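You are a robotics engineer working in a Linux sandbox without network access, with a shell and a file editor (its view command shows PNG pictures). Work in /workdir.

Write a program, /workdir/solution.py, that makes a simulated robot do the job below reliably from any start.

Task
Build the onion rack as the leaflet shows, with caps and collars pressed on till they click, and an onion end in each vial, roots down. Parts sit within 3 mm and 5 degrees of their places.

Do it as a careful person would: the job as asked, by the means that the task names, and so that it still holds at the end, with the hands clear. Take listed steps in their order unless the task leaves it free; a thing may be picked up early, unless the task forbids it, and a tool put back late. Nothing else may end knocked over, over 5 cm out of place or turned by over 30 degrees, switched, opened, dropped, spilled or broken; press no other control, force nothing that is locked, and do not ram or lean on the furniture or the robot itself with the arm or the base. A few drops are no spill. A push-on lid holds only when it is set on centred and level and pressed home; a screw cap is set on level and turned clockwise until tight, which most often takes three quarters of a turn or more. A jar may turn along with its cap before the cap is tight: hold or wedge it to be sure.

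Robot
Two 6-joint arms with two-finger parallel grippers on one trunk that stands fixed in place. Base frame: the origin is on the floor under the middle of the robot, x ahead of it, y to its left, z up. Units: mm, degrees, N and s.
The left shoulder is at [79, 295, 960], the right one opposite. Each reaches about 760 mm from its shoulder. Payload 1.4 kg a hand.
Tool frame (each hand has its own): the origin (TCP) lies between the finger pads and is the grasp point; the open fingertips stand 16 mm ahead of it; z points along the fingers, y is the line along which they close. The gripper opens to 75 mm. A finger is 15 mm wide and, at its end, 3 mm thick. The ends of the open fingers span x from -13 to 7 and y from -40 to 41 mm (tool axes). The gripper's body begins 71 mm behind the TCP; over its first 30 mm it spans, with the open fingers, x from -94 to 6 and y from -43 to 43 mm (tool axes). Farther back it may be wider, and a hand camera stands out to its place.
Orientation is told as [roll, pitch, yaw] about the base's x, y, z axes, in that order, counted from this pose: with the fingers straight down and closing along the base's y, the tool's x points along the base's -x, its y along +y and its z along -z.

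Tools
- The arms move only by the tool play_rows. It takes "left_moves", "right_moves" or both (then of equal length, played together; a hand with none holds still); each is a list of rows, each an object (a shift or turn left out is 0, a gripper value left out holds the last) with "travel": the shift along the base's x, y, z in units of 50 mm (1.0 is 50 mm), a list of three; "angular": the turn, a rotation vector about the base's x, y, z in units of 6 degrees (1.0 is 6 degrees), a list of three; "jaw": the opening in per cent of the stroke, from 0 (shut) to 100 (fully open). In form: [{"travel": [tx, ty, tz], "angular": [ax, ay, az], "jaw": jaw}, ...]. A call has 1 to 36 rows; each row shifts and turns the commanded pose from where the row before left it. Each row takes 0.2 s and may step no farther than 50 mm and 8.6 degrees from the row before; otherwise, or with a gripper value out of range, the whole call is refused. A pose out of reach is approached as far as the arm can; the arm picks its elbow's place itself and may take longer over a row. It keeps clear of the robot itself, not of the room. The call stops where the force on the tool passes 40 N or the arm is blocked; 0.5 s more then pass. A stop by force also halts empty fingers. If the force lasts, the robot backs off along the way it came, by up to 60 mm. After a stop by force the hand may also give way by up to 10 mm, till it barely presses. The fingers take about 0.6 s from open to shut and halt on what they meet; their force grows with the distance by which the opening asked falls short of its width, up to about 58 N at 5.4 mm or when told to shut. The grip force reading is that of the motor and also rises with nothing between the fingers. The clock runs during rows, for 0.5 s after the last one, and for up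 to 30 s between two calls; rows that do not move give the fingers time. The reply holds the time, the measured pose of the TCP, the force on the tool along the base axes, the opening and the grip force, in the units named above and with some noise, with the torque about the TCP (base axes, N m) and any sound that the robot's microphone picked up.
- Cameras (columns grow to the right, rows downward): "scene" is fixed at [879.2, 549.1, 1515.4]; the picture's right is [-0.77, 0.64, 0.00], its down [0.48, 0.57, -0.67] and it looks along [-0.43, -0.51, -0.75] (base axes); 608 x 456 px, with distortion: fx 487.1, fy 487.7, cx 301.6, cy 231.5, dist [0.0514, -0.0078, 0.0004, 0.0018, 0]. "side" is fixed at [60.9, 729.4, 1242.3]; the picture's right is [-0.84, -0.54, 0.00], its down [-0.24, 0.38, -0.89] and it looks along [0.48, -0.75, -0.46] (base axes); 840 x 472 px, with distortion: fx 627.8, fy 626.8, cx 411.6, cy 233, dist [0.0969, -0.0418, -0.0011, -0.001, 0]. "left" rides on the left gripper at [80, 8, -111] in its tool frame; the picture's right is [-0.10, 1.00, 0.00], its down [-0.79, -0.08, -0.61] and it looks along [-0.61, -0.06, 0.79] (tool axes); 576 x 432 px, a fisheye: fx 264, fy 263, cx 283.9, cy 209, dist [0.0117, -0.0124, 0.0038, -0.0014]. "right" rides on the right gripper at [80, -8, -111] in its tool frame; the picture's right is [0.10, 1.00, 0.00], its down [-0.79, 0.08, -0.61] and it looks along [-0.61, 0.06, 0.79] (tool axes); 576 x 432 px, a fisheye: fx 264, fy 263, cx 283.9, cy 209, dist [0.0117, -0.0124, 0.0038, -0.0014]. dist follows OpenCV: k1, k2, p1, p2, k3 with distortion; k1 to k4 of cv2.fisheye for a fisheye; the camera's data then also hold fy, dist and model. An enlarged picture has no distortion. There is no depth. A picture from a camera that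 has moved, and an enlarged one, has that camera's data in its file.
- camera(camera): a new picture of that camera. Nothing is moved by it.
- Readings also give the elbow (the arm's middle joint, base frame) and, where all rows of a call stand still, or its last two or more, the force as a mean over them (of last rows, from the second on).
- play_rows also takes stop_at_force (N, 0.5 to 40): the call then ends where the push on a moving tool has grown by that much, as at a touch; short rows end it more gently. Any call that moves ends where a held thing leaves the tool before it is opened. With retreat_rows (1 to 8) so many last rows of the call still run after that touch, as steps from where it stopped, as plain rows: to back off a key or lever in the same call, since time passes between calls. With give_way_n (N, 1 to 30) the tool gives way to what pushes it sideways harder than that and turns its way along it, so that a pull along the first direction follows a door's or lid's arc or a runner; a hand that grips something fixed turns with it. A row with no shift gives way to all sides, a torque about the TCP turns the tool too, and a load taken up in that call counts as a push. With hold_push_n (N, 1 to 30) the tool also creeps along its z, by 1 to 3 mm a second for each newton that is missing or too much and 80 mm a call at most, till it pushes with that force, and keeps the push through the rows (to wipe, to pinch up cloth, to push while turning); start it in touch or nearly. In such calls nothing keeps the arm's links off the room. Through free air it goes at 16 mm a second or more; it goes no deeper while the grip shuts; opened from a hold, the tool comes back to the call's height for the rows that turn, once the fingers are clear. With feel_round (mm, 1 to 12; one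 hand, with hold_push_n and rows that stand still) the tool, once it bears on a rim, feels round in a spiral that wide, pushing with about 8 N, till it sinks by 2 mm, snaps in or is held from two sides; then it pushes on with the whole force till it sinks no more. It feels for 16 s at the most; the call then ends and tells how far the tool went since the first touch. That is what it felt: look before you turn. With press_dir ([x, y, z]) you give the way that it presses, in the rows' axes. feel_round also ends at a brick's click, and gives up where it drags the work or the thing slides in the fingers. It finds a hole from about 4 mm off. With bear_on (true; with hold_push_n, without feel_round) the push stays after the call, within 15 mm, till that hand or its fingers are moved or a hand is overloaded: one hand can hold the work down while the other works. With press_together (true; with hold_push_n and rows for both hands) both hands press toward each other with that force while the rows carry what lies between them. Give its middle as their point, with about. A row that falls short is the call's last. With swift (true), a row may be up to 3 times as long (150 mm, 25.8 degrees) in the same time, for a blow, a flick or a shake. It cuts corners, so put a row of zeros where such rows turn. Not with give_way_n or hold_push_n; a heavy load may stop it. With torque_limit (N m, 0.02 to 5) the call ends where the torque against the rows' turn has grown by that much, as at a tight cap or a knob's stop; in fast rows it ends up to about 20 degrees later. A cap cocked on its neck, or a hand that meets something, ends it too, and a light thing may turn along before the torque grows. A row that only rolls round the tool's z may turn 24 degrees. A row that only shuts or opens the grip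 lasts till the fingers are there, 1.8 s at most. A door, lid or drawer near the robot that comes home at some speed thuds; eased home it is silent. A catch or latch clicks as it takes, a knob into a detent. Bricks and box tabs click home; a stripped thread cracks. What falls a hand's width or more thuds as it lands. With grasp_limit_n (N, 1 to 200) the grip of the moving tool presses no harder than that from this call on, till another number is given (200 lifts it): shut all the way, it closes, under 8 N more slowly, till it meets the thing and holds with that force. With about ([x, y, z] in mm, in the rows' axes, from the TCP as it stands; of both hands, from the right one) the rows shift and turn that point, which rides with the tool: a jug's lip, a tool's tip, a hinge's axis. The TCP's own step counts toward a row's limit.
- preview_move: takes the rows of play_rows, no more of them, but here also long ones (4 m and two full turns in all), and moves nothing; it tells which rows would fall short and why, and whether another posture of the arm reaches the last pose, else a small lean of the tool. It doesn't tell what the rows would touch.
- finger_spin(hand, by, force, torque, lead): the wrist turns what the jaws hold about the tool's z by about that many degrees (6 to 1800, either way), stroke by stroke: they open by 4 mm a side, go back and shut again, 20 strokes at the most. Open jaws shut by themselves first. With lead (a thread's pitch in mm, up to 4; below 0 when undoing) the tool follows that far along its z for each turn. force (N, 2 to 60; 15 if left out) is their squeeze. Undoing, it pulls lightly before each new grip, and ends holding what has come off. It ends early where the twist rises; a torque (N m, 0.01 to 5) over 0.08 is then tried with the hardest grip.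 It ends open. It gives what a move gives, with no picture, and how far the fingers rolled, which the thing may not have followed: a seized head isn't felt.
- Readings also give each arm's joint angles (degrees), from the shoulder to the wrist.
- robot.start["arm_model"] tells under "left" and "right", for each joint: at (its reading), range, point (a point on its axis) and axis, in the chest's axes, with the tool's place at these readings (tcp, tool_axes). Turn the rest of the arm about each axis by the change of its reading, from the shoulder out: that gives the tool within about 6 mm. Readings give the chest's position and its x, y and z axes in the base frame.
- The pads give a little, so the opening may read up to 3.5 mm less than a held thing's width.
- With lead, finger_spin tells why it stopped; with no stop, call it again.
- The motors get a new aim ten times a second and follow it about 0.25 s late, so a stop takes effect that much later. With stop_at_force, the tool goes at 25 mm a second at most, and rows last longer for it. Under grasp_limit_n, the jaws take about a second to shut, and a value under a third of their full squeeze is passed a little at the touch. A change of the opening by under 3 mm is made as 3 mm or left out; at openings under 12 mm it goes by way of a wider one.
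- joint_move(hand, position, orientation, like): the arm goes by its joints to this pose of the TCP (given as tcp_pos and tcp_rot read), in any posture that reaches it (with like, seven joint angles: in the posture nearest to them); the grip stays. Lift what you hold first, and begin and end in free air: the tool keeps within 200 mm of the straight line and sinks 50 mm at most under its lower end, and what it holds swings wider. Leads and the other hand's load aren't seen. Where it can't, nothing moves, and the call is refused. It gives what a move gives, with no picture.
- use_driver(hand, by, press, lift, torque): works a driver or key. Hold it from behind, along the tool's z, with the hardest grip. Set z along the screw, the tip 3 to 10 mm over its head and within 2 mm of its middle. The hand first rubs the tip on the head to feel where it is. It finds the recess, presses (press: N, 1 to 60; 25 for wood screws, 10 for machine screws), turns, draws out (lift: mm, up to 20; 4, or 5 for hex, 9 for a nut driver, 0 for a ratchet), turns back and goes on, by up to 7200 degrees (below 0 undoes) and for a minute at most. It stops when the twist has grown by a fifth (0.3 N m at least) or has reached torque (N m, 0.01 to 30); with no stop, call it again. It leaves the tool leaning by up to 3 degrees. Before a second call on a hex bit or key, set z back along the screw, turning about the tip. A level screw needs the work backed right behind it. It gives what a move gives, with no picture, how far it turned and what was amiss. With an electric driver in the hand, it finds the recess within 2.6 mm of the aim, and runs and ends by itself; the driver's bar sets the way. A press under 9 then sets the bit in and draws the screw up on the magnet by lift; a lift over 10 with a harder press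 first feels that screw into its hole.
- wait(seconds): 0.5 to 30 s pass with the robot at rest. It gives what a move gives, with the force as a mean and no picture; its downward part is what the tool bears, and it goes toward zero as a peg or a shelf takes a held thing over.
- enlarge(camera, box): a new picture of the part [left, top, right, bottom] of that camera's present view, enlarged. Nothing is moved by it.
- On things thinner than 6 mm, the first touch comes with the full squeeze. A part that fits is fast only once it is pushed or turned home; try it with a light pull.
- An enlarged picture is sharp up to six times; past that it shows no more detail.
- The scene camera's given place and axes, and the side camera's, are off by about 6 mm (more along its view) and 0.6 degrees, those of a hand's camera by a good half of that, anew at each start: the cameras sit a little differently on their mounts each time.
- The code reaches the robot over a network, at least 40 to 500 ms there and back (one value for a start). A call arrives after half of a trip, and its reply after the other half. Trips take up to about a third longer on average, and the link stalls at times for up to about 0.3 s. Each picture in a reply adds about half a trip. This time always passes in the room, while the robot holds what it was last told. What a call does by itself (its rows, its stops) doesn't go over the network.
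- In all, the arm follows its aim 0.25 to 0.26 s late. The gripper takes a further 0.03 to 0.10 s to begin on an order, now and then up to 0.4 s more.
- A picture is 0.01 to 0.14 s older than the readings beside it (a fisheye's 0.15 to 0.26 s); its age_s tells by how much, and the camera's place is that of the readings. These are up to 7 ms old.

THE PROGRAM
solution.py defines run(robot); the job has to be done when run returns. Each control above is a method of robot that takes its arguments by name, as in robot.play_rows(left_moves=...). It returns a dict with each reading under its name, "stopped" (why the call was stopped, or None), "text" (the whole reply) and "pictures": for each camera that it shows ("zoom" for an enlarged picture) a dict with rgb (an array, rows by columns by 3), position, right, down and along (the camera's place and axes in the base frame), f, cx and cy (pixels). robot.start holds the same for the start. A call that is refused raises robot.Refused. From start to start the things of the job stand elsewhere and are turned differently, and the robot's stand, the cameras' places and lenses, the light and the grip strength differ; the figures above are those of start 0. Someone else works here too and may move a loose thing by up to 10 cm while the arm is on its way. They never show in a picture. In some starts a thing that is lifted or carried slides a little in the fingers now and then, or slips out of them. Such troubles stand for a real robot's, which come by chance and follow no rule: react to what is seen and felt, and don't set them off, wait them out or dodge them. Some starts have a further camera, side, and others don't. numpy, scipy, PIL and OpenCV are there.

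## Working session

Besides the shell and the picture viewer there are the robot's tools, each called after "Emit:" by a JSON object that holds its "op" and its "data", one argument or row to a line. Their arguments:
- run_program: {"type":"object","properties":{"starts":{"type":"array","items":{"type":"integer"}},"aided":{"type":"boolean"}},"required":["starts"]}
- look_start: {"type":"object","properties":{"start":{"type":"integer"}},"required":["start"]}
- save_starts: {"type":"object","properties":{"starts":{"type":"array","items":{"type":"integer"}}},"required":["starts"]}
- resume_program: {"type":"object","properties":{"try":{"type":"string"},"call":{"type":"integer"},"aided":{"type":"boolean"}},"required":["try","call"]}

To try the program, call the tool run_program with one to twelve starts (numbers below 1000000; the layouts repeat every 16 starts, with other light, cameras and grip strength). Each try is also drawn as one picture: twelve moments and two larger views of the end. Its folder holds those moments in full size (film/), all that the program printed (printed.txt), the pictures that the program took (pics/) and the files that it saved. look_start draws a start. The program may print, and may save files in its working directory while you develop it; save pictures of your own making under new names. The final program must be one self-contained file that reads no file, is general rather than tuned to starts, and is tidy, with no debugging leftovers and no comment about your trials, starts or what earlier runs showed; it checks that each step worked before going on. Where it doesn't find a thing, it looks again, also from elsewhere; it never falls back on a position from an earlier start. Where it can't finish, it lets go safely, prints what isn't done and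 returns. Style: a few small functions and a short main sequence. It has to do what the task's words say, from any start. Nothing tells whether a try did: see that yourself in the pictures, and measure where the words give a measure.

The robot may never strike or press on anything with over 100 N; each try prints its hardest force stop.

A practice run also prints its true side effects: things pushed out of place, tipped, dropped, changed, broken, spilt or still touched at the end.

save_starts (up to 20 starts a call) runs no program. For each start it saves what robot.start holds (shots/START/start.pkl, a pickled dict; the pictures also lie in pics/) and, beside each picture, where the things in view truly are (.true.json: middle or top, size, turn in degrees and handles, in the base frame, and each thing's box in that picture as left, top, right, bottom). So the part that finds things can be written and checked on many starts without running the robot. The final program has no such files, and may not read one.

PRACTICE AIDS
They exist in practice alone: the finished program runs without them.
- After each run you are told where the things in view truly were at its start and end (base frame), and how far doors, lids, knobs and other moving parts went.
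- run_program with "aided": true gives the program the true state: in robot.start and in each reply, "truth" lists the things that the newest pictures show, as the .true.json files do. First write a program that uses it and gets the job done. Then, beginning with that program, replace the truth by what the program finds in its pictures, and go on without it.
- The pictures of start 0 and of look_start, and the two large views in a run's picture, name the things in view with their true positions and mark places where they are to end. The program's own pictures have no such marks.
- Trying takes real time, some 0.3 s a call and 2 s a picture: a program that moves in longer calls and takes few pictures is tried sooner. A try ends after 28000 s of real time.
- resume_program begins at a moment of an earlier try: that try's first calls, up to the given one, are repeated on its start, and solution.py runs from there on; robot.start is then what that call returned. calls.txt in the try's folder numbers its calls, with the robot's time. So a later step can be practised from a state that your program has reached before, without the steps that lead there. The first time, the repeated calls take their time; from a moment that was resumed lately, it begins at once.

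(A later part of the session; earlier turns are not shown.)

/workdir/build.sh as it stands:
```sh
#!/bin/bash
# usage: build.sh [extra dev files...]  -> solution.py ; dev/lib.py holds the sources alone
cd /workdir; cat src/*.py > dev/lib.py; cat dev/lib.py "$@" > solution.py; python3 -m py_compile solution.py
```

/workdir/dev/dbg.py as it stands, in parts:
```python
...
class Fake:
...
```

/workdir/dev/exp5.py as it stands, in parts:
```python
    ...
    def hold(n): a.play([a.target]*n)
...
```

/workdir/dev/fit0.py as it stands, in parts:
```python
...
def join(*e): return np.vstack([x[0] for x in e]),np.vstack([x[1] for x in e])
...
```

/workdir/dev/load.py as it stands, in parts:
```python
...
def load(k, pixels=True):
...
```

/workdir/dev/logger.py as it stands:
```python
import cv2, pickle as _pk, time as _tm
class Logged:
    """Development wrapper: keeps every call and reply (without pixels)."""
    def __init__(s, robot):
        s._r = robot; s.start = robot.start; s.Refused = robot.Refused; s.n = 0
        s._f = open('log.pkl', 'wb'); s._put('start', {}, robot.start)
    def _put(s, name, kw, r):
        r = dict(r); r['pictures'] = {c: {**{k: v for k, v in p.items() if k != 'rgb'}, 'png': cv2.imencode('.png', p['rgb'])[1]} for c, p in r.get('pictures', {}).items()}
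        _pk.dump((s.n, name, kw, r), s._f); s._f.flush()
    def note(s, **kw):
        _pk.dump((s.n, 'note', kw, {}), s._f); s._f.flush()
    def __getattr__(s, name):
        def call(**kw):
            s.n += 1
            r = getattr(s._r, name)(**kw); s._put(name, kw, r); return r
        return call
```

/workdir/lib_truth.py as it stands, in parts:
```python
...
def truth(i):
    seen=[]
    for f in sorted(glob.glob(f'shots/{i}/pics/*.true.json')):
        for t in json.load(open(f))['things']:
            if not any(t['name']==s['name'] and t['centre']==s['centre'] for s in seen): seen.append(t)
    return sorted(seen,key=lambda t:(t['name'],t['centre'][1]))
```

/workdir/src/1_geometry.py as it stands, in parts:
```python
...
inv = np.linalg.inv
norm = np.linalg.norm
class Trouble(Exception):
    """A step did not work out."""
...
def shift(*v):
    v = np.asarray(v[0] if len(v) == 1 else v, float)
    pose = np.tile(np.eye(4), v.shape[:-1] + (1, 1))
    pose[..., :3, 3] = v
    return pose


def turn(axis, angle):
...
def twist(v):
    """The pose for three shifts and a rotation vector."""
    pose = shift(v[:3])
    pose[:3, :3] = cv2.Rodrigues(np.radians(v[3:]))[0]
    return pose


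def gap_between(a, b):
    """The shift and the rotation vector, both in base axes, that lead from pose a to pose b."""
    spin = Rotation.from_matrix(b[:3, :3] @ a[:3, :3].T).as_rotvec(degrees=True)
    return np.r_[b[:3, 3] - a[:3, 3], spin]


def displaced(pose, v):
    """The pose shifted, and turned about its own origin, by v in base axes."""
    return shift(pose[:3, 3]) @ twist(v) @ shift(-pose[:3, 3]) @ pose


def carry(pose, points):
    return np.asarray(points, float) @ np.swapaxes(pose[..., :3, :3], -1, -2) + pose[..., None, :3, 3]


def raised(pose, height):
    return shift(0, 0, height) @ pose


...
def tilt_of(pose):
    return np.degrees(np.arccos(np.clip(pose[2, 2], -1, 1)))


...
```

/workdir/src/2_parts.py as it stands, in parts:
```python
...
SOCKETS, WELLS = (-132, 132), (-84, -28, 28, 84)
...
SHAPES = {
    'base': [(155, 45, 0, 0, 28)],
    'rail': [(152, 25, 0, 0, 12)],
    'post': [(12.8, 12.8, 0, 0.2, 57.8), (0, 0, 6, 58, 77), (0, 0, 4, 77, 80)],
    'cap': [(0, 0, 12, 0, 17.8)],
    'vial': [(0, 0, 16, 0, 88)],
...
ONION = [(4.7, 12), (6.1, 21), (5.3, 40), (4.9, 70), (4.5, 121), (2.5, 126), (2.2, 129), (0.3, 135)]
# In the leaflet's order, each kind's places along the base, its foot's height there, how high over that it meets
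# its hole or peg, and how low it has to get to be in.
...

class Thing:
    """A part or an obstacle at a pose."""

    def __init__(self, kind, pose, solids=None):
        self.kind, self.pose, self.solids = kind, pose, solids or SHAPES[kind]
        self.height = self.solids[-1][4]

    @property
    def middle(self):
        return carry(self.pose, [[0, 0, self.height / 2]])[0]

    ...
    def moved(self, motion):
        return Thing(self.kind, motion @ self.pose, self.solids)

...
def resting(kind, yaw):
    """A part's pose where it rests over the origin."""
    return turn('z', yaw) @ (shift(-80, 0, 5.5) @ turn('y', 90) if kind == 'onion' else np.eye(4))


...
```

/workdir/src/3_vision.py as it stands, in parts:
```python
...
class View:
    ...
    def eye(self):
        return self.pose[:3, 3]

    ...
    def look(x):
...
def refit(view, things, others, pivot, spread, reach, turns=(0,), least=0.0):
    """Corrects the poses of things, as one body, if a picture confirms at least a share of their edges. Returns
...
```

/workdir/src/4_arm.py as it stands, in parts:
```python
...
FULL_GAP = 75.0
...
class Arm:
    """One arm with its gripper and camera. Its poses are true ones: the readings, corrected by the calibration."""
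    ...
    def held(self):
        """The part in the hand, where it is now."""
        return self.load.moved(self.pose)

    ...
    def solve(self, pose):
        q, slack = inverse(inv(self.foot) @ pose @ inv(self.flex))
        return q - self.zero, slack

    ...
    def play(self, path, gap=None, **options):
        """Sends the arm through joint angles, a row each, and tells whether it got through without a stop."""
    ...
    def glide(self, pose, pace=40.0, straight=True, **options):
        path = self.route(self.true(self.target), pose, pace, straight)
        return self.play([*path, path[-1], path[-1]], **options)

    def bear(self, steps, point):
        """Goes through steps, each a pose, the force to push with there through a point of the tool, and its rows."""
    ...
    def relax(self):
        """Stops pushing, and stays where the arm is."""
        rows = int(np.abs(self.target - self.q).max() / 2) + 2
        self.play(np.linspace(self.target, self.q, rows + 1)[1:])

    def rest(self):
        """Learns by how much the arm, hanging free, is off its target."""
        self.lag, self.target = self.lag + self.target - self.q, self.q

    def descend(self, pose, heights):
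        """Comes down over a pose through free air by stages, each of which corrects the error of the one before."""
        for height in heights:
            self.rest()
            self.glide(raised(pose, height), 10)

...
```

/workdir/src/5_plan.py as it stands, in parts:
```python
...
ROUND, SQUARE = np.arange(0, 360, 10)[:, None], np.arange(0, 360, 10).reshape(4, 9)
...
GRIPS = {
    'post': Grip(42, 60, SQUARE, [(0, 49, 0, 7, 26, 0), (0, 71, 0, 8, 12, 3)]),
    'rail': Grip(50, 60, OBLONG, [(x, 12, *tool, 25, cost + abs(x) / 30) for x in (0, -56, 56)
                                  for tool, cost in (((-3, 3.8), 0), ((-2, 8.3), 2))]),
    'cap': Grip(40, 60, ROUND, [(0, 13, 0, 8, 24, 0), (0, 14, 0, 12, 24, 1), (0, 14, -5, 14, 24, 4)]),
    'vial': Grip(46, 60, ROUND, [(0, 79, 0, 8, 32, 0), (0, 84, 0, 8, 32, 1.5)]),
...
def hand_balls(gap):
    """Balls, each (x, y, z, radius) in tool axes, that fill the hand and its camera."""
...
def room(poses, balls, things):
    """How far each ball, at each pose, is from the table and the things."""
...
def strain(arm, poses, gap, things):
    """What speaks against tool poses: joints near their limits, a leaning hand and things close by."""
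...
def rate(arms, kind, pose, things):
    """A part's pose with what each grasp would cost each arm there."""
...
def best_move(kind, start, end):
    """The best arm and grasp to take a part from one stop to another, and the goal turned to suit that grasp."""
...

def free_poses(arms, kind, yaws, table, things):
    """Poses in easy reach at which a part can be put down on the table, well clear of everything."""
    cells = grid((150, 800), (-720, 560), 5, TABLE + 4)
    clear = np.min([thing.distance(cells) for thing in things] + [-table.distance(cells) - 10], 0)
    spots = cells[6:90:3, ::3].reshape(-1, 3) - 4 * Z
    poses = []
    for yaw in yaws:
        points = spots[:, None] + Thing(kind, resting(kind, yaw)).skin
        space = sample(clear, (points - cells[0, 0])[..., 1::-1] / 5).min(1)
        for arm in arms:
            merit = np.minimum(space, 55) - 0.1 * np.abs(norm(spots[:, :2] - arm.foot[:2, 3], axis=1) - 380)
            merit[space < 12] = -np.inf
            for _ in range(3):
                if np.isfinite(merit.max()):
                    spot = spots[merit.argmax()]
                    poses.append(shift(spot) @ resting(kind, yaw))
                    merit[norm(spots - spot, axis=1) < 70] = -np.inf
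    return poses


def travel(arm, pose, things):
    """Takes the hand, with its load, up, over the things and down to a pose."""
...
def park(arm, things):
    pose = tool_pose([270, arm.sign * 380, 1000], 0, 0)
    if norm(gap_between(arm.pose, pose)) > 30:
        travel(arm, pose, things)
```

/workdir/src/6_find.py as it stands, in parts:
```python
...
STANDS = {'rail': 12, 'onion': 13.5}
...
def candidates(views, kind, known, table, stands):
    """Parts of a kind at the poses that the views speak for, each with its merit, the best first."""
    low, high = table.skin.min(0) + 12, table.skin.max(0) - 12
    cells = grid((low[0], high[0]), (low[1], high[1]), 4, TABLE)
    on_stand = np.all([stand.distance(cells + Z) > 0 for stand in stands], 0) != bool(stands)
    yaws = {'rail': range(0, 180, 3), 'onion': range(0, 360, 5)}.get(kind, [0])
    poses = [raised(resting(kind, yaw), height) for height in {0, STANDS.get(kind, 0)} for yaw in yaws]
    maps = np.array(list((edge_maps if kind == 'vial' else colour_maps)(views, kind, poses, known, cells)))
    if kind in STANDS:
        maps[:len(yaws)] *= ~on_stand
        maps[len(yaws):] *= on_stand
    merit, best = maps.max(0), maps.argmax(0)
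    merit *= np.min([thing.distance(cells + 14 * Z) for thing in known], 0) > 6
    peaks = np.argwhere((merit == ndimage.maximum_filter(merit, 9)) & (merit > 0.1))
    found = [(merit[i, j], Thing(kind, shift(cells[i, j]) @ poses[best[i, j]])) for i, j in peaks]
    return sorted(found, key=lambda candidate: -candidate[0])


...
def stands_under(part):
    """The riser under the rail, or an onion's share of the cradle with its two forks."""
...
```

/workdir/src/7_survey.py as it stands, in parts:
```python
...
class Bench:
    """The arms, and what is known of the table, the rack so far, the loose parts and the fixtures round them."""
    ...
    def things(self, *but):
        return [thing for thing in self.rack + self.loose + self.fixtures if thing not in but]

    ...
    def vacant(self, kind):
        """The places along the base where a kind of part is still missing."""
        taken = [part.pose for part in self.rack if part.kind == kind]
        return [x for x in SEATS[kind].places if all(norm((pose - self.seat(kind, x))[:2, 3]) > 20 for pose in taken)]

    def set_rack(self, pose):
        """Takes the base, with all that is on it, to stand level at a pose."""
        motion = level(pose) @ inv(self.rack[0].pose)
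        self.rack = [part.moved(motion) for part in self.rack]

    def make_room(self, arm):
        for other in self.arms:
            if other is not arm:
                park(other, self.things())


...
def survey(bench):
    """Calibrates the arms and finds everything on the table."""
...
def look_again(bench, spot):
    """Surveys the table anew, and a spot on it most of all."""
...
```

```bash
cd /workdir && python3 - <<'EOF'
p='src/2_parts.py'; s=open(p).read()
a=s.index("# In the leaflet's order"); b=s.index("class Thing")
s=s[:a]+'''# In the leaflet's order: each kind's places along the base and its foot's height there. Then, counted from there, the
# heights at which the foot meets its hole or peg, has entered, may be let go, and is meant to be let go.
Seat = namedtuple('Seat', 'places height mouth entered free drop')
SEATS = {
    'post': Seat(SOCKETS, 14, 14, 7, 5, 0),
    'rail': Seat((0,), 72, 22, 17, 17, 0),
    'cap': Seat(SOCKETS, 84, 10, 6, 0, 0),
    'vial': Seat(WELLS, 14, 70, 62, 9, 0),
    'collar': Seat(WELLS, 95, 7, 4, 0, 0),
    'onion': Seat(WELLS, 17, 97, 85, 45, 28),
}


'''+s[b:]
open(p,'w').write(s)
p='src/6_find.py'; s=open(p).read()
s=s.replace("for height in {0, STANDS.get(kind, 0)} for","for height in sorted({0, STANDS.get(kind, 0)}) for")
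open(p,'w').write(s)
p='src/5_plan.py'; s=open(p).read()
s=s.replace('''def free_poses(arms, kind, yaws, table, things):''','''def free_poses(arms, kind, table, things):''')
s=s.replace('''    for yaw in yaws:
        points''','''    for yaw in {'onion': range(0, 360, 30), 'rail': range(0, 180, 20), 'post': range(0, 90, 30)}.get(kind, [0]):
        points''')
s=s.replace("poses.append(shift(spot) @ resting(kind, yaw))","poses.append(shift(spot + 3 * Z) @ resting(kind, yaw))")
s=s.replace('"""Poses in easy reach at which a part can be put down on the table, well clear of everything."""','"""Poses just over the table, in easy reach and well clear of everything, at which a part can be put down."""')
open(p,'w').write(s)
EOF
cat > src/8_handle.py <<'EOF'


# ---------------------------------------------------------------- handling parts

def look_round(arm, things):
    return arm.look(None if things[0].kind == 'rail' else np.vstack([thing.skin for thing in things]))


def lift(arm, height):
    arm.glide(raised(arm.pose, height), 10)
    arm.rest()


def pick(bench, arm, part, grasp):
    """Lines the hand up over a loose part, grips it and lifts it."""
    grip = GRIPS[part.kind]
    bench.make_room(arm)
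    yaw = 0.01 if grip.headings is ROUND and tilt_of(part.pose) < 45 else 4
    arm.jaw = 100 * grip.gap / FULL_GAP
    travel(arm, raised(part.pose @ grasp, 45), bench.things())
    for heights, reach in ([22], 12), ([9, 0], 3):
        if refit(look_round(arm, [part]), [part], bench.things(part), shift(part.middle),
                 [6, 6, 2, 0.3, 0.3, yaw], reach, least=0.3) < 0.3:
            raise Trouble(f'a {part.kind} is not where it was seen')
        arm.descend(part.pose @ grasp, heights)
    error = gap_between(np.eye(4), inv(arm.pose) @ part.pose @ grasp)
    arm.play([arm.target] * 6, gap=0, grasp_limit_n=grip.force)
    if not any(-5.5 < arm.gap - hold[4] < 4 for hold in grip.holds):
        arm.play([arm.target] * 2, gap=grip.gap)
        lift(arm, 35)
        raise Trouble(f'the fingers did not close on the {part.kind}')
    arm.load = Thing(part.kind, twist(error * [1, 0, 1, 0, 1, 0]) @ inv(grasp))
    bench.loose.remove(part)
    lift(arm, 30)


def release(arm):
    arm.relax()
    kind, arm.load = arm.load.kind, None
    arm.play([arm.target] * 2, gap=GRIPS[kind].gap)
    lift(arm, 35)


def look_at_load(arm, view, others):
    """Corrects the load's pose in the hand from a picture, and gives the share of its edges that are confirmed. It
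    turns most easily about the line of the grip."""
    tool = view.pose @ inv(arm.mount)
    pivot = tool @ shift(0, 0, 8) @ turn('x', 90)
    best = (-np.inf,)
    for angle in 0, -6, 6, -12, 12, -18, 18:
        part = arm.load.moved(pivot @ turn('z', angle) @ inv(pivot) @ tool)
        share = refit(view, [part], others, pivot, [2, 2, 1, 1, 1, 2], 6)
        if share - 0.12 * (angle != 0) > best[0]:
            best = share - 0.12 * (angle != 0), share, inv(tool) @ part.pose
        if best[0] > 0.75:
            break
    if best[1] > 0.3:
        arm.load.pose = best[2]
    return best[1]


def tool_for(arm, goal, height=0, aside=(0, 0, 0), spin=(0, 0, 0)):
    """The tool's pose that has the load's foot at a height over its goal, moved aside and turned about that foot."""
    return displaced(raised(goal, height), np.r_[aside, spin]) @ inv(arm.load.pose)


def set_down(bench, arm, goal):
    """Puts the load down on the table, under a pose just over it."""
    travel(arm, tool_for(arm, goal, 25), bench.things())
    look_at_load(arm, look_round(arm, [arm.held]), bench.things())
    arm.descend(tool_for(arm, goal), [10, 3])
    arm.rest()
    arm.bear([(tool_for(arm, goal, -3), -1 * Z, 4)], np.zeros(3))
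    bench.loose.append(Thing(arm.load.kind, raised(goal, -3)))
    release(arm)


def put_away(bench, arm):
    """Puts the load down wherever that is easiest."""
    grip = GRIPS[arm.load.kind]
    poses = np.array(free_poses([arm], arm.load.kind, bench.table, bench.things()))
    if not len(poses):
        raise Trouble(f'there is no room to put the {arm.load.kind} down')
    poses = (poses[:, None] @ turn('z', grip.headings[:, 0] - grip.headings[0, 0])).reshape(-1, 4, 4)
    costs = strain(arm, raised(poses, 3) @ inv(arm.load.pose), grip.gap, bench.things())
    set_down(bench, arm, poses[costs.argmin()])


def sight(bench, arm, goal, reach):
    """Corrects what is known of the load and of the rack from one picture of both. Returns where the goal, which is
    given in the base's axes, then lies."""
    kind = arm.load.kind
    mouth = raised(bench.rack[0].pose @ goal, SEATS[kind].mouth)
    view = look_round(arm, [arm.held, Thing('mouth', mouth, [(28, 28, 0, -10, 0)])])
    if look_at_load(arm, view, bench.rack) < 0.3:
        raise Trouble(f'the {kind} is not in the hand as it was gripped')
    if refit(view, bench.rack, [arm.held], shift(mouth[:3, 3]), [4, 4, 3, 0.5, 0.5, 1], reach, least=0.4) < 0.4:
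        raise Trouble('the rack is not where it was seen')
    place = bench.rack[0].pose @ goal
    tool = tool_for(arm, place, SEATS[kind].drop)
    if arm.solve(tool)[1] < -2 or room(tool, hand_balls(arm.gap), bench.things()).min() < -3:
        raise Trouble(f'the {kind} cannot be put in as it now sits in the hand')
    return place


def height_over(arm, goal):
    """How far the load's highest end is over its goal."""
    return (arm.held.skin - Thing(arm.load.kind, goal).skin)[:, 2].max()


def way_in(arm, goal, attempt):
    """The level direction in which the load's foot is drawn into its hole, or zeros if it is to go straight down."""
    kind = arm.load.kind
    if kind in ('rail', 'cap', 'onion') or kind == 'collar' and attempt % 2 == 0:
        return np.zeros(3)
    way = (arm.foot - goal)[:3, 3] * [1, 1, 0]
    if kind == 'post':
        diagonals = [goal[:3, :3] @ [a, b, 0] for a in (-1, 1) for b in (-1, 1)]
        way = sorted(diagonals, key=lambda diagonal: -diagonal @ way)[attempt % 3 // 2]
    return way / norm(way)


def slanted(arm, goal, way, height):
    """The tool's pose that has the load's foot over its hole's mouth, with its leading edge dipped."""
    return tool_for(arm, goal, SEATS[arm.load.kind].mouth + height, -7 * way, 8 * np.cross(Z, way))


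def enter(arm, goal, way):
    """Lowers the load's foot into the mouth of its hole. A dipped edge is drawn against the hole's wall first."""
    seat, start = SEATS[arm.load.kind], slanted(arm, goal, way, 0)
    arm.descend(start, [9, 4.5])
    arm.rest()
    if way.any():
        steps = [(start, -2 * Z, 4), (raised(shift(7 * way) @ start, -1), 2 * way - 2.5 * Z, 6),
                 (tool_for(arm, goal, seat.mouth - 3), 1.5 * way - 2.5 * Z, 5)]
    else:
        steps = [(raised(start, -3), 0 * Z, 3)]
    arm.bear(steps + [(tool_for(arm, goal, max(0, seat.mouth - 12)), -2 * Z, 4)], arm.load.pose[:3, 3])
    return height_over(arm, goal) < seat.entered


def sink(arm, goal):
    """Lowers a part that has entered its hole, and rocks it about the hole's mouth if it catches."""
    seat = SEATS[arm.load.kind]
    mouth = shift(goal[:3, 3] + (seat.mouth - 6) * Z)
    for rock in 0, 2, 3.5:
        steps, height = [], height_over(arm, goal)
        if rock:
            for angle in np.arange(20) * 40:
                cone = twist(np.r_[0, 0, 0, min(1, angle / 360) * rock * turn('z', angle)[:3, 0]])
                steps.append((mouth @ cone @ inv(mouth) @ tool_for(arm, goal, height - 3), -2.5 * Z, 1))
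        elif height > seat.drop + 25:
            steps.append((tool_for(arm, goal, seat.drop + 14), 0 * Z, 10))
        push = 0 if seat.drop else -2
        arm.bear(steps + [(tool_for(arm, goal, seat.drop + 2), push * Z, 5)], arm.load.pose[:3, 3])
        if height_over(arm, goal) < seat.free:
            return True
    return False


def press(arm, goal):
    """Presses the load home, harder and harder until it clicks."""
    foot, pose = arm.load.pose[:3, 3], arm.pose
    for force in 12, 19, 26, 32:
        if arm.clicks or not arm.bear([(pose, -force * Z, 4), (pose, -force * Z, 2)], foot):
            break
    arm.bear([(pose, -2 * Z, 5)], foot)
    return arm.clicks > 0


def insert(bench, arm, goal):
    """Sets the load into its place on the rack and lets go of it."""
    kind, place = arm.load.kind, goal
    goal = inv(bench.rack[0].pose) @ goal
    arm.clicks = 0
    for attempt in range(5):
        way = way_in(arm, place, attempt)
        if attempt:
            arm.relax()
            lift(arm, SEATS[kind].mouth + 16 - height_over(arm, place))
            arm.glide(slanted(arm, place, way, 26), 10)
        else:
            travel(arm, slanted(arm, place, way, 28), bench.things())
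        place = sight(bench, arm, goal, 10)
        arm.descend(slanted(arm, place, way, 0), [15])
        place = sight(bench, arm, goal, 4)
        if (enter(arm, place, way) or arm.clicks) and (sink if SEATS[kind].free else press)(arm, place):
            release(arm)
            return Thing(kind, place)
    arm.relax()
    lift(arm, SEATS[kind].mouth + 16 - height_over(arm, place))
    raise Trouble(f'a {kind} does not go into its place')


def check_seat(bench, arm, part):
    """Looks at a part that has just been put in. Gives the share of its edges that are seen, and how far it is off."""
    view, seen = look_round(arm, [part]), part.moved(np.eye(4))
    relative = inv(bench.rack[0].pose) @ part.pose
    refit(view, bench.rack, [part], shift(part.middle), [3, 3, 2, 0.5, 0.5, 1], 5, least=0.4)
    seen.pose = part.pose = bench.rack[0].pose @ relative
    share = refit(view, [seen], bench.rack, shift(part.pose[:3, 3]), [0.5, 0.5, 4, 2, 2, 0.5], 10)
    return share, gap_between(part.pose, seen.pose)
EOF
cat > src/9_job.py <<'EOF'


# ---------------------------------------------------------------- the job

DETOUR = 8


def plan(bench, kind):
    """The easiest next move for a loose part of a kind: the part, the move, and whether it ends on the rack. If no
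    grasp suits both where the part lies and where it belongs, it is first put down elsewhere."""
    starts = {part: rate(bench.arms, kind, part.pose, bench.things(part)) for part in bench.loose if part.kind == kind}
    if not starts:
        raise Trouble(f'no loose {kind} is to be seen')
    ends = [rate(bench.arms, kind, raised(bench.seat(kind, x), SEATS[kind].drop), bench.things()) for x in bench.vacant(kind)]
    options = []
    for (part, start), end in product(starts.items(), ends):
        move = best_move(kind, start, end)
        options.append((move.cost, part, move._replace(goal=raised(move.goal, -SEATS[kind].drop)), True))
    if min(option[0] for option in options) > 2.5 * DETOUR:
        for pose in free_poses(bench.arms, kind, bench.table, bench.things()):
            stop = rate(bench.arms, kind, pose, bench.things())
            onward = min(best_move(kind, stop, end).cost for end in ends)
            for part, start in starts.items():
                move = best_move(kind, start, stop)
                options.append((move.cost + onward + DETOUR, part, move, False))
    cost, *choice = min(options, key=lambda option: option[0])
    if not np.isfinite(cost):
        raise Trouble(f'no hand can take a {kind} to its place')
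    return choice


def recover(bench, spot):
    for arm in bench.arms:
        if arm.load:
            put_away(bench, arm)
    look_again(bench, spot)


def install(bench, kind):
    """Puts one more part of a kind onto the rack, and starts afresh after a mishap."""
    muddled, spot = False, bench.rack[0].middle
    for _ in range(8):
        try:
            if muddled:
                recover(bench, spot)
            muddled = False
            bench.set_rack(bench.rack[0].pose)
            part, move, final = plan(bench, kind)
            spot = part.middle
            pick(bench, move.arm, part, move.grasp)
            if final:
                spot = move.goal[:3, 3]
                part = insert(bench, move.arm, move.goal)
                check_seat(bench, move.arm, part)
                bench.rack.append(part)
                return
            set_down(bench, move.arm, move.goal)
        except Trouble as trouble:
            print(f'Trying again: {trouble}.')
            muddled = True
    raise Trouble(f'a {kind} could not be put in')


def withdraw(bench):
    for arm in bench.arms:
        if arm.load:
            put_away(bench, arm)
        park(arm, bench.things())


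def run(robot):
    bench = Bench(robot)
    try:
        survey(bench)
        for kind in SEATS:
            while bench.vacant(kind):
                install(bench, kind)
    except (Trouble, robot.Refused) as trouble:
        print(f'Not done: {trouble}.')
    withdraw(bench)
EOF
cat > dev/hooks.py <<'EOF'


# ---- development hooks
import time as _time
np.set_printoptions(precision=1, suppress=True, linewidth=200)
KINDS = {'slate base': 'base', 'square post': 'post', 'vial rail': 'rail', 'growing vial': 'vial', 'green onion end': 'onion', 'post cap': 'cap', 'vial collar': 'collar'}
_dbg = dict(robot=None, quiet=True, bench=None)


def say(*a):
    _dbg['robot'].note(what='say', text=' '.join(str(x) for x in a))


def _wrap(name):
    def deco(g):
        f = globals()[name]
        globals()[name] = lambda *a, **k: g(f, *a, **k)
    return deco


@_wrap('refit')
def _(f, view, things, others, pivot, spread, reach, turns=(0,), least=0.0):
    before = [(t.kind, t.pose, t.solids) for t in things]
    share = f(view, things, others, pivot, spread, reach, turns, least)
    move = things[0].pose @ inv(before[0][1])
    _dbg['robot'].note(what='align', pose=view.pose, things=before, others=[(t.kind, t.pose, t.solids) for t in others],
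                       pivot=pivot, spread=spread, reach=reach, move=move, share=share, pic=view.number, tool=view.tool, gap=view.gap)
    _dbg['last'] = share, gap_between(pivot, move @ pivot)
    return share


_view = Arm.view
def _numbered(self, picture):
    view = _view(self, picture); view.number = self.robot.n; view.tool = view.pose @ inv(self.mount); view.gap = self.gap
    return view
Arm.view = _numbered


def _true(arm, kind, near):
    T = [t for t in arm.reply.get('truth', []) if KINDS.get(t['name']) == kind]
    B = [t for t in arm.reply.get('truth', []) if t['name'] == 'slate base']
    if B: _dbg['B'] = B[0]
    if not T or 'B' not in _dbg or not _dbg['bench'].rack: return None
    base = _dbg['bench'].rack[0].pose
    B = shift(*_dbg['B']['centre'][:2], 740) @ turn('z', _dbg['B']['yaw'])
    if B[:3, 0] @ base[:3, 0] < 0: B = B @ turn('z', 180)
    W = base @ inv(B)
    t = min(T, key=lambda t: norm(carry(W, [t['centre']])[0] - near))
    d = carry(W, [t['centre']])[0] - near
    return (d, t['tilt']) if norm(d) < 150 else None


@_wrap('calibrate')
def _(f, arm, base):
    base, views = f(arm, base)
    _dbg['robot'].note(what='cal', side=arm.side, zero=arm.zero, flex=arm.flex, mount=arm.mount, foot=arm.foot, base=base)
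    return base, views


@_wrap('take_stock')
def _(f, bench, views):
    t0 = _time.process_time(); f(bench, views)
    _dbg['robot'].note(what='stock', views=[(v.number, v.pose, v.tool, v.gap) for v in views], things=[(t.kind, t.pose, t.solids) for t in bench.things()], table=(bench.table.pose, bench.table.solids), rack=len(bench.rack))
    say('STOCK %.0fs' % (_time.process_time() - t0), *['%s%s' % (t.kind, t.middle.astype(int)[:2].tolist()) for t in bench.loose])


@_wrap('plan')
def _(f, bench, kind):
    t0 = _time.process_time(); part, m, final = f(bench, kind)
    pitch = lambda p: -np.degrees(np.arctan2(p[2, 0], -p[2, 2]))
    say('PLAN', kind, m.arm.side, 'final' if final else 'relay', part.middle.astype(int), '->', m.goal[:3, 3].astype(int), 'cost %.1f pitch %.0f>%.0f' % (m.cost, pitch(part.pose @ m.grasp), pitch(m.goal @ m.grasp)),
        'hold', m.grasp[:3, 3], 't=%.0f cpu %.0f' % (m.arm.reply['clock'], _time.process_time() - t0))
    return part, m, final


@_wrap('pick')
def _(f, bench, arm, part, grasp):
    before = part.middle; f(bench, arm, part, grasp)
    say('  picked: moved', part.middle - before, 'share %.2f' % _dbg['last'][0], 'gap', arm.gap, 'load', gap_between(inv(grasp), arm.load.pose)[:3], 'true', _true(arm, part.kind, arm.held.middle))


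@_wrap('look_at_load')
def _(f, arm, view, others):
    before = arm.load.pose; r = f(arm, view, others); _dbg['load'] = r, gap_between(before, arm.load.pose); return r


@_wrap('sight')
def _(f, bench, arm, goal, reach):
    try:
        return f(bench, arm, goal, reach)
    finally:
        say('  sight load %.2f' % _dbg['load'][0], _dbg['load'][1], 'rack %.2f' % _dbg['last'][0], _dbg['last'][1][:3], 'tilt %.0f' % tilt_of(arm.held.pose), 'true', _true(arm, arm.load.kind, arm.held.middle))


def _traced(name):
    @_wrap(name)
    def _(f, arm, goal, *a):
        r = f(arm, goal, *a)
        say('  ', name, r, 'h %.1f' % height_over(arm, goal), gap_between(goal, arm.held.pose), 'F', arm.reply[arm.side + '_ft_force'], 'gap', arm.gap, 'clicks', arm.clicks,
            'true', _true(arm, arm.load.kind, Thing(arm.load.kind, goal).middle))
        return r


for _n in ('enter', 'sink', 'press'):
    _traced(_n)


@_wrap('check_seat')
def _(f, bench, arm, part):
    r = f(bench, arm, part); say('  CHECK', part.kind, '%.2f' % r[0], r[1], 'true', _true(arm, part.kind, part.middle)); return r


@_wrap('set_down')
def _(f, bench, arm, goal):
    f(bench, arm, goal); part = bench.loose[-1]; say('  set down', part.kind, 'load %.2f' % _dbg['load'][0], _dbg['load'][1], 'true', _true(arm, part.kind, part.middle))


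_init = Trouble.__init__
def _trouble(self, text):
    _init(self, text)
    if text != 'out of sight': say('TROUBLE', text)
Trouble.__init__ = _trouble

_Bench = Bench.__init__
def _bench(self, robot):
    _Bench(self, robot); _dbg['bench'] = self
Bench.__init__ = _bench


@_wrap('run')
def _(f, robot):
    _dbg['robot'] = Logged(robot); f(_dbg['robot'])
EOF
./build.sh dev/logger.py dev/hooks.py && cat > dev/t_plan.py <<'EOF'
from dbg import *
import pickle,time,os
from lib_truth import truth
kinds={'slate base':'base','square post':'post','vial rail':'rail','growing vial':'vial','green onion end':'onion','post cap':'cap','vial collar':'collar'}
def scene(i):
    os.chdir('/workdir'); T=truth(i); st=pickle.load(open(f'shots/{i}/start.pkl','rb')); things=[]
    for t in T:
        k=kinds[t['name']]; P=shift(t['centre'])@turn('z',t['yaw'])
        if k=='onion': P=P@turn('x',-90)
        things.append(Thing(k,P@shift(0,0,-SHAPES[k][-1][4]/2)))
    b=Bench(Fake(st)); b.rack=[t for t in things if t.kind=='base']; b.loose=[t for t in things if t.kind!='base']
    b.table=Thing('table',shift(560,-60,740),[(270,460,0,-100,100)])
    b.fixtures+=[s for p in b.loose if p.kind in STANDS for s in stands_under(p)]
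    return b
def describe(p): return '%d/%d'%(np.degrees(np.arctan2(-p[0,1],p[1,1])),np.degrees(np.arctan2(p[2,0],-p[2,2]))*-1)
if __name__=='__main__':
  for i in map(int,sys.argv[1:]) if len(sys.argv)>1 else range(16):
    b=scene(i); out=[]; t0=time.time()
    for kind in SEATS:
        out.append('|'+kind)
        for _ in range(10):
            if not b.vacant(kind) or not any(p.kind==kind for p in b.loose): break
            try: p,m,final=plan(b,kind)
            except Trouble as e: out.append('XXX'); break
            out.append('%s%s%.0f(%s>%s)'%('' if final else '*',m.arm.side[0],m.cost,describe(p.pose@m.grasp),describe(m.goal@m.grasp)))
            b.loose.remove(p); (b.rack if final else b.loose).append(Thing(kind,m.goal if final else raised(m.goal,-3)))
    print(i,*out,'%.1fs'%(time.time()-t0),flush=True)
EOF
cd dev && (timeout 550 python3 t_plan.py 0 1 2 3 > /tmp/a.txt 2>&1 & timeout 550 python3 t_plan.py 4 5 6 7 > /tmp/b.txt 2>&1; wait; cat /tmp/a.txt /tmp/b.txt)
```

```text
Traceback (most recent call last):
  File "/workdir/dev/t_plan.py", line 23, in <module>
    try: p,m,final=plan(b,kind)
                   ~~~~^^^^^^^^
  File "/workdir/dev/lib.py", line 1325, in plan
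    starts = {part: rate(bench.arms, kind, part.pose, bench.things(part)) for part in bench.loose if part.kind == kind}
                    ~~~~^^^^^^^^^^^^^^^^^^^^^^^^^^^^^^^^^^^^^^^^^^^^^^^^^
  File "/workdir/dev/lib.py", line 704, in rate
    poses, costs = grasps(kind)
                   ~~~~~~^^^^^^
  File "/workdir/dev/lib.py", line 674, in grasps
    balls = hand_balls(width + 0.5)
  File "/workdir/dev/lib.py", line 654, in hand_balls
    for x in np.linspace(6.5 - radius, radius - back, 3 + back // 20):
             ~~~~~~~~~~~^^^^^^^^^^^^^^^^^^^^^^^^^^^^^^^^^^^^^^^^^^^^^
TypeError: 'float' object cannot be interpreted as an integer
Traceback (most recent call last):
  File "/workdir/dev/t_plan.py", line 23, in <module>
    try: p,m,final=plan(b,kind)
                   ~~~~^^^^^^^^
  File "/workdir/dev/lib.py", line 1325, in plan
    starts = {part: rate(bench.arms, kind, part.pose, bench.things(part)) for part in bench.loose if part.kind == kind}
                    ~~~~^^^^^^^^^^^^^^^^^^^^^^^^^^^^^^^^^^^^^^^^^^^^^^^^^
  File "/workdir/dev/lib.py", line 704, in rate
    poses, costs = grasps(kind)
                   ~~~~~~^^^^^^
  File "/workdir/dev/lib.py", line 674, in grasps
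    balls = hand_balls(width + 0.5)
  File "/workdir/dev/lib.py", line 654, in hand_balls
    for x in np.linspace(6.5 - radius, radius - back, 3 + back // 20):
             ~~~~~~~~~~~^^^^^^^^^^^^^^^^^^^^^^^^^^^^^^^^^^^^^^^^^^^^^
TypeError: 'float' object cannot be interpreted as an integer
```

```bash
cd /workdir && sed -i 's/3 + back \/\/ 20)/3 + int(back \/ 20))/' src/5_plan.py && ./build.sh dev/logger.py dev/hooks.py && cd dev && export OMP_NUM_THREADS=1 OPENBLAS_NUM_THREADS=1 && (timeout 550 python3 t_plan.py 0 1 2 3 > /tmp/a.txt 2>&1 & timeout 550 python3 t_plan.py 4 5 6 7 > /tmp/b.txt 2>&1; wait; cat /tmp/a.txt /tmp/b.txt)
```

```text
0 |post r0(27/15>4/15) l2(-88/15>4/15) |rail l26(-14/42>-3/42) |cap l2(15/18>-25/18) l15(-1/54>-45/54) |vial r4(47/20>24/21) l4(-14/20>-35/20) l4(6/27>-35/27) r7(58/57>4/57) |collar r1(14/18>25/18) l2(-43/20>-25/21) |onion r8(23/0>-5/90) r10(23/0>-25/90) r11(23/3>-5/93) *r4(24/30>30/30) l9(30/-3>-25/87) 18.1s
1 |post r0(41/11>-2/11) l4(-31/54>-2/54) |rail r1(6/24>-2/24) |cap l2(-8/15>-32/15) l4(6/42>-52/42) |vial l4(-17/18>-41/18) l4(-26/18>-42/18) r4(68/27>27/27) r6(69/39>48/39) |collar r1(-27/15>17/15) r1(-3/20>27/20) |onion r7(20/-6>-2/83) r9(20/-2>-22/87) r9(20/-6>-12/83) r11(20/-8>-32/81) 10.6s
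2 |post l0(-16/18>-5/18) l10(24/54>-45/54) |rail r1(-6/18>-5/18) |cap l2(-27/20>-35/20) l5(-26/54>-55/54) |vial r4(51/18>15/18) l4(-4/24>-45/24) l4(-22/29>-55/29) r6(63/39>34/38) |collar l2(-65/24>-45/24) r2(-15/2>15/2) |onion r11(14/-2>-24/87) r12(14/0>-24/90) *r4(14/21>29/21) l8(29/-2>-35/87) *r4(14/21>29/21) l9(29/-2>-35/87) 27.6s
3 |post r0(-10/11>-2/11) l1(8/29>-2/29) |rail r2(3/27>-2/27) |cap l2(-43/20>-32/20) l6(-14/54>-52/54) |vial r4(46/18>18/18) l4(-24/24>-42/24) r4(59/27>38/27) r6(67/42>27/42) |collar r1(-11/15>8/15) r1(-33/18>27/18) |onion *r3(0/21>29/21) l8(29/-2>-32/87) *r3(0/21>29/21) l8(29/-8>-42/81) *r3(0/21>29/21) l9(29/-2>-32/87) *r4(0/24>29/24) l9(29/-8>-32/81) 48.0s
4 |post l0(2/15>2/15) l5(-47/51>-88/51) |rail r1(10/15>2/15) |cap l2(-16/18>-38/18) r4(17/33>2/33) |vial l4(-19/15>-48/15) l4(-33/24>-47/24) r4(59/27>22/27) r5(67/33>42/33) |collar l2(-67/33>-47/33) r3(-7/0>12/0) |onion r8(8/-6>-8/83) r10(8/-2>-27/87) r10(8/-2>-18/87) r13(8/-2>-37/87) 10.5s
5 |post r0(22/15>-6/15) l1(-58/24>-6/24) |rail r17(3/42>-6/42) |cap l2(-16/24>-26/24) l5(-3/51>-46/51) |vial l4(-6/27>-36/27) l5(-1/33>-36/33) l6(0/39>-36/38) l7(-34/45>-46/45) |collar r2(2/20>23/20) r2(-22/29>23/29) |onion *r3(0/18>-30/18) r7(-30/-6>23/83) *r3(0/18>-30/18) r8(-30/-8>13/81) *r3(0/18>-30/18) r8(-30/-8>23/81) *r4(0/30>29/30) l8(29/-3>-36/87) 51.7s
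6 |post r0(58/15>6/15) l1(-44/15>6/15) |rail r1(-6/24>6/24) |cap l2(-13/18>-33/18) r4(49/42>17/42) |vial l4(2/15>-43/15) r4(65/18>26/18) r4(62/29>47/29) r5(68/39>36/38) |collar l1(-65/18>-33/18) r2(-14/15>26/15) |onion r7(6/-6>-3/83) r8(6/-6>-13/83) r8(6/-2>-3/87) r10(6/-2>-23/87) 10.2s
7 |post l0(-46/11>-10/11) l3(-27/24>-10/24) |rail r5(6/29>-10/29) |cap l2(-8/18>-20/18) l3(0/42>-50/42) |vial l4(17/18>-29/18) l4(-4/18>-40/18) l4(-9/2>-60/2) l5(-13/29>-50/29) |collar r1(-17/15>30/15) r2(8/11>39/11) |onion r7(0/3>10/93) r9(0/3>-10/93) r14(0/0>-20/90) r16(0/0>90/90) 9.9s
```

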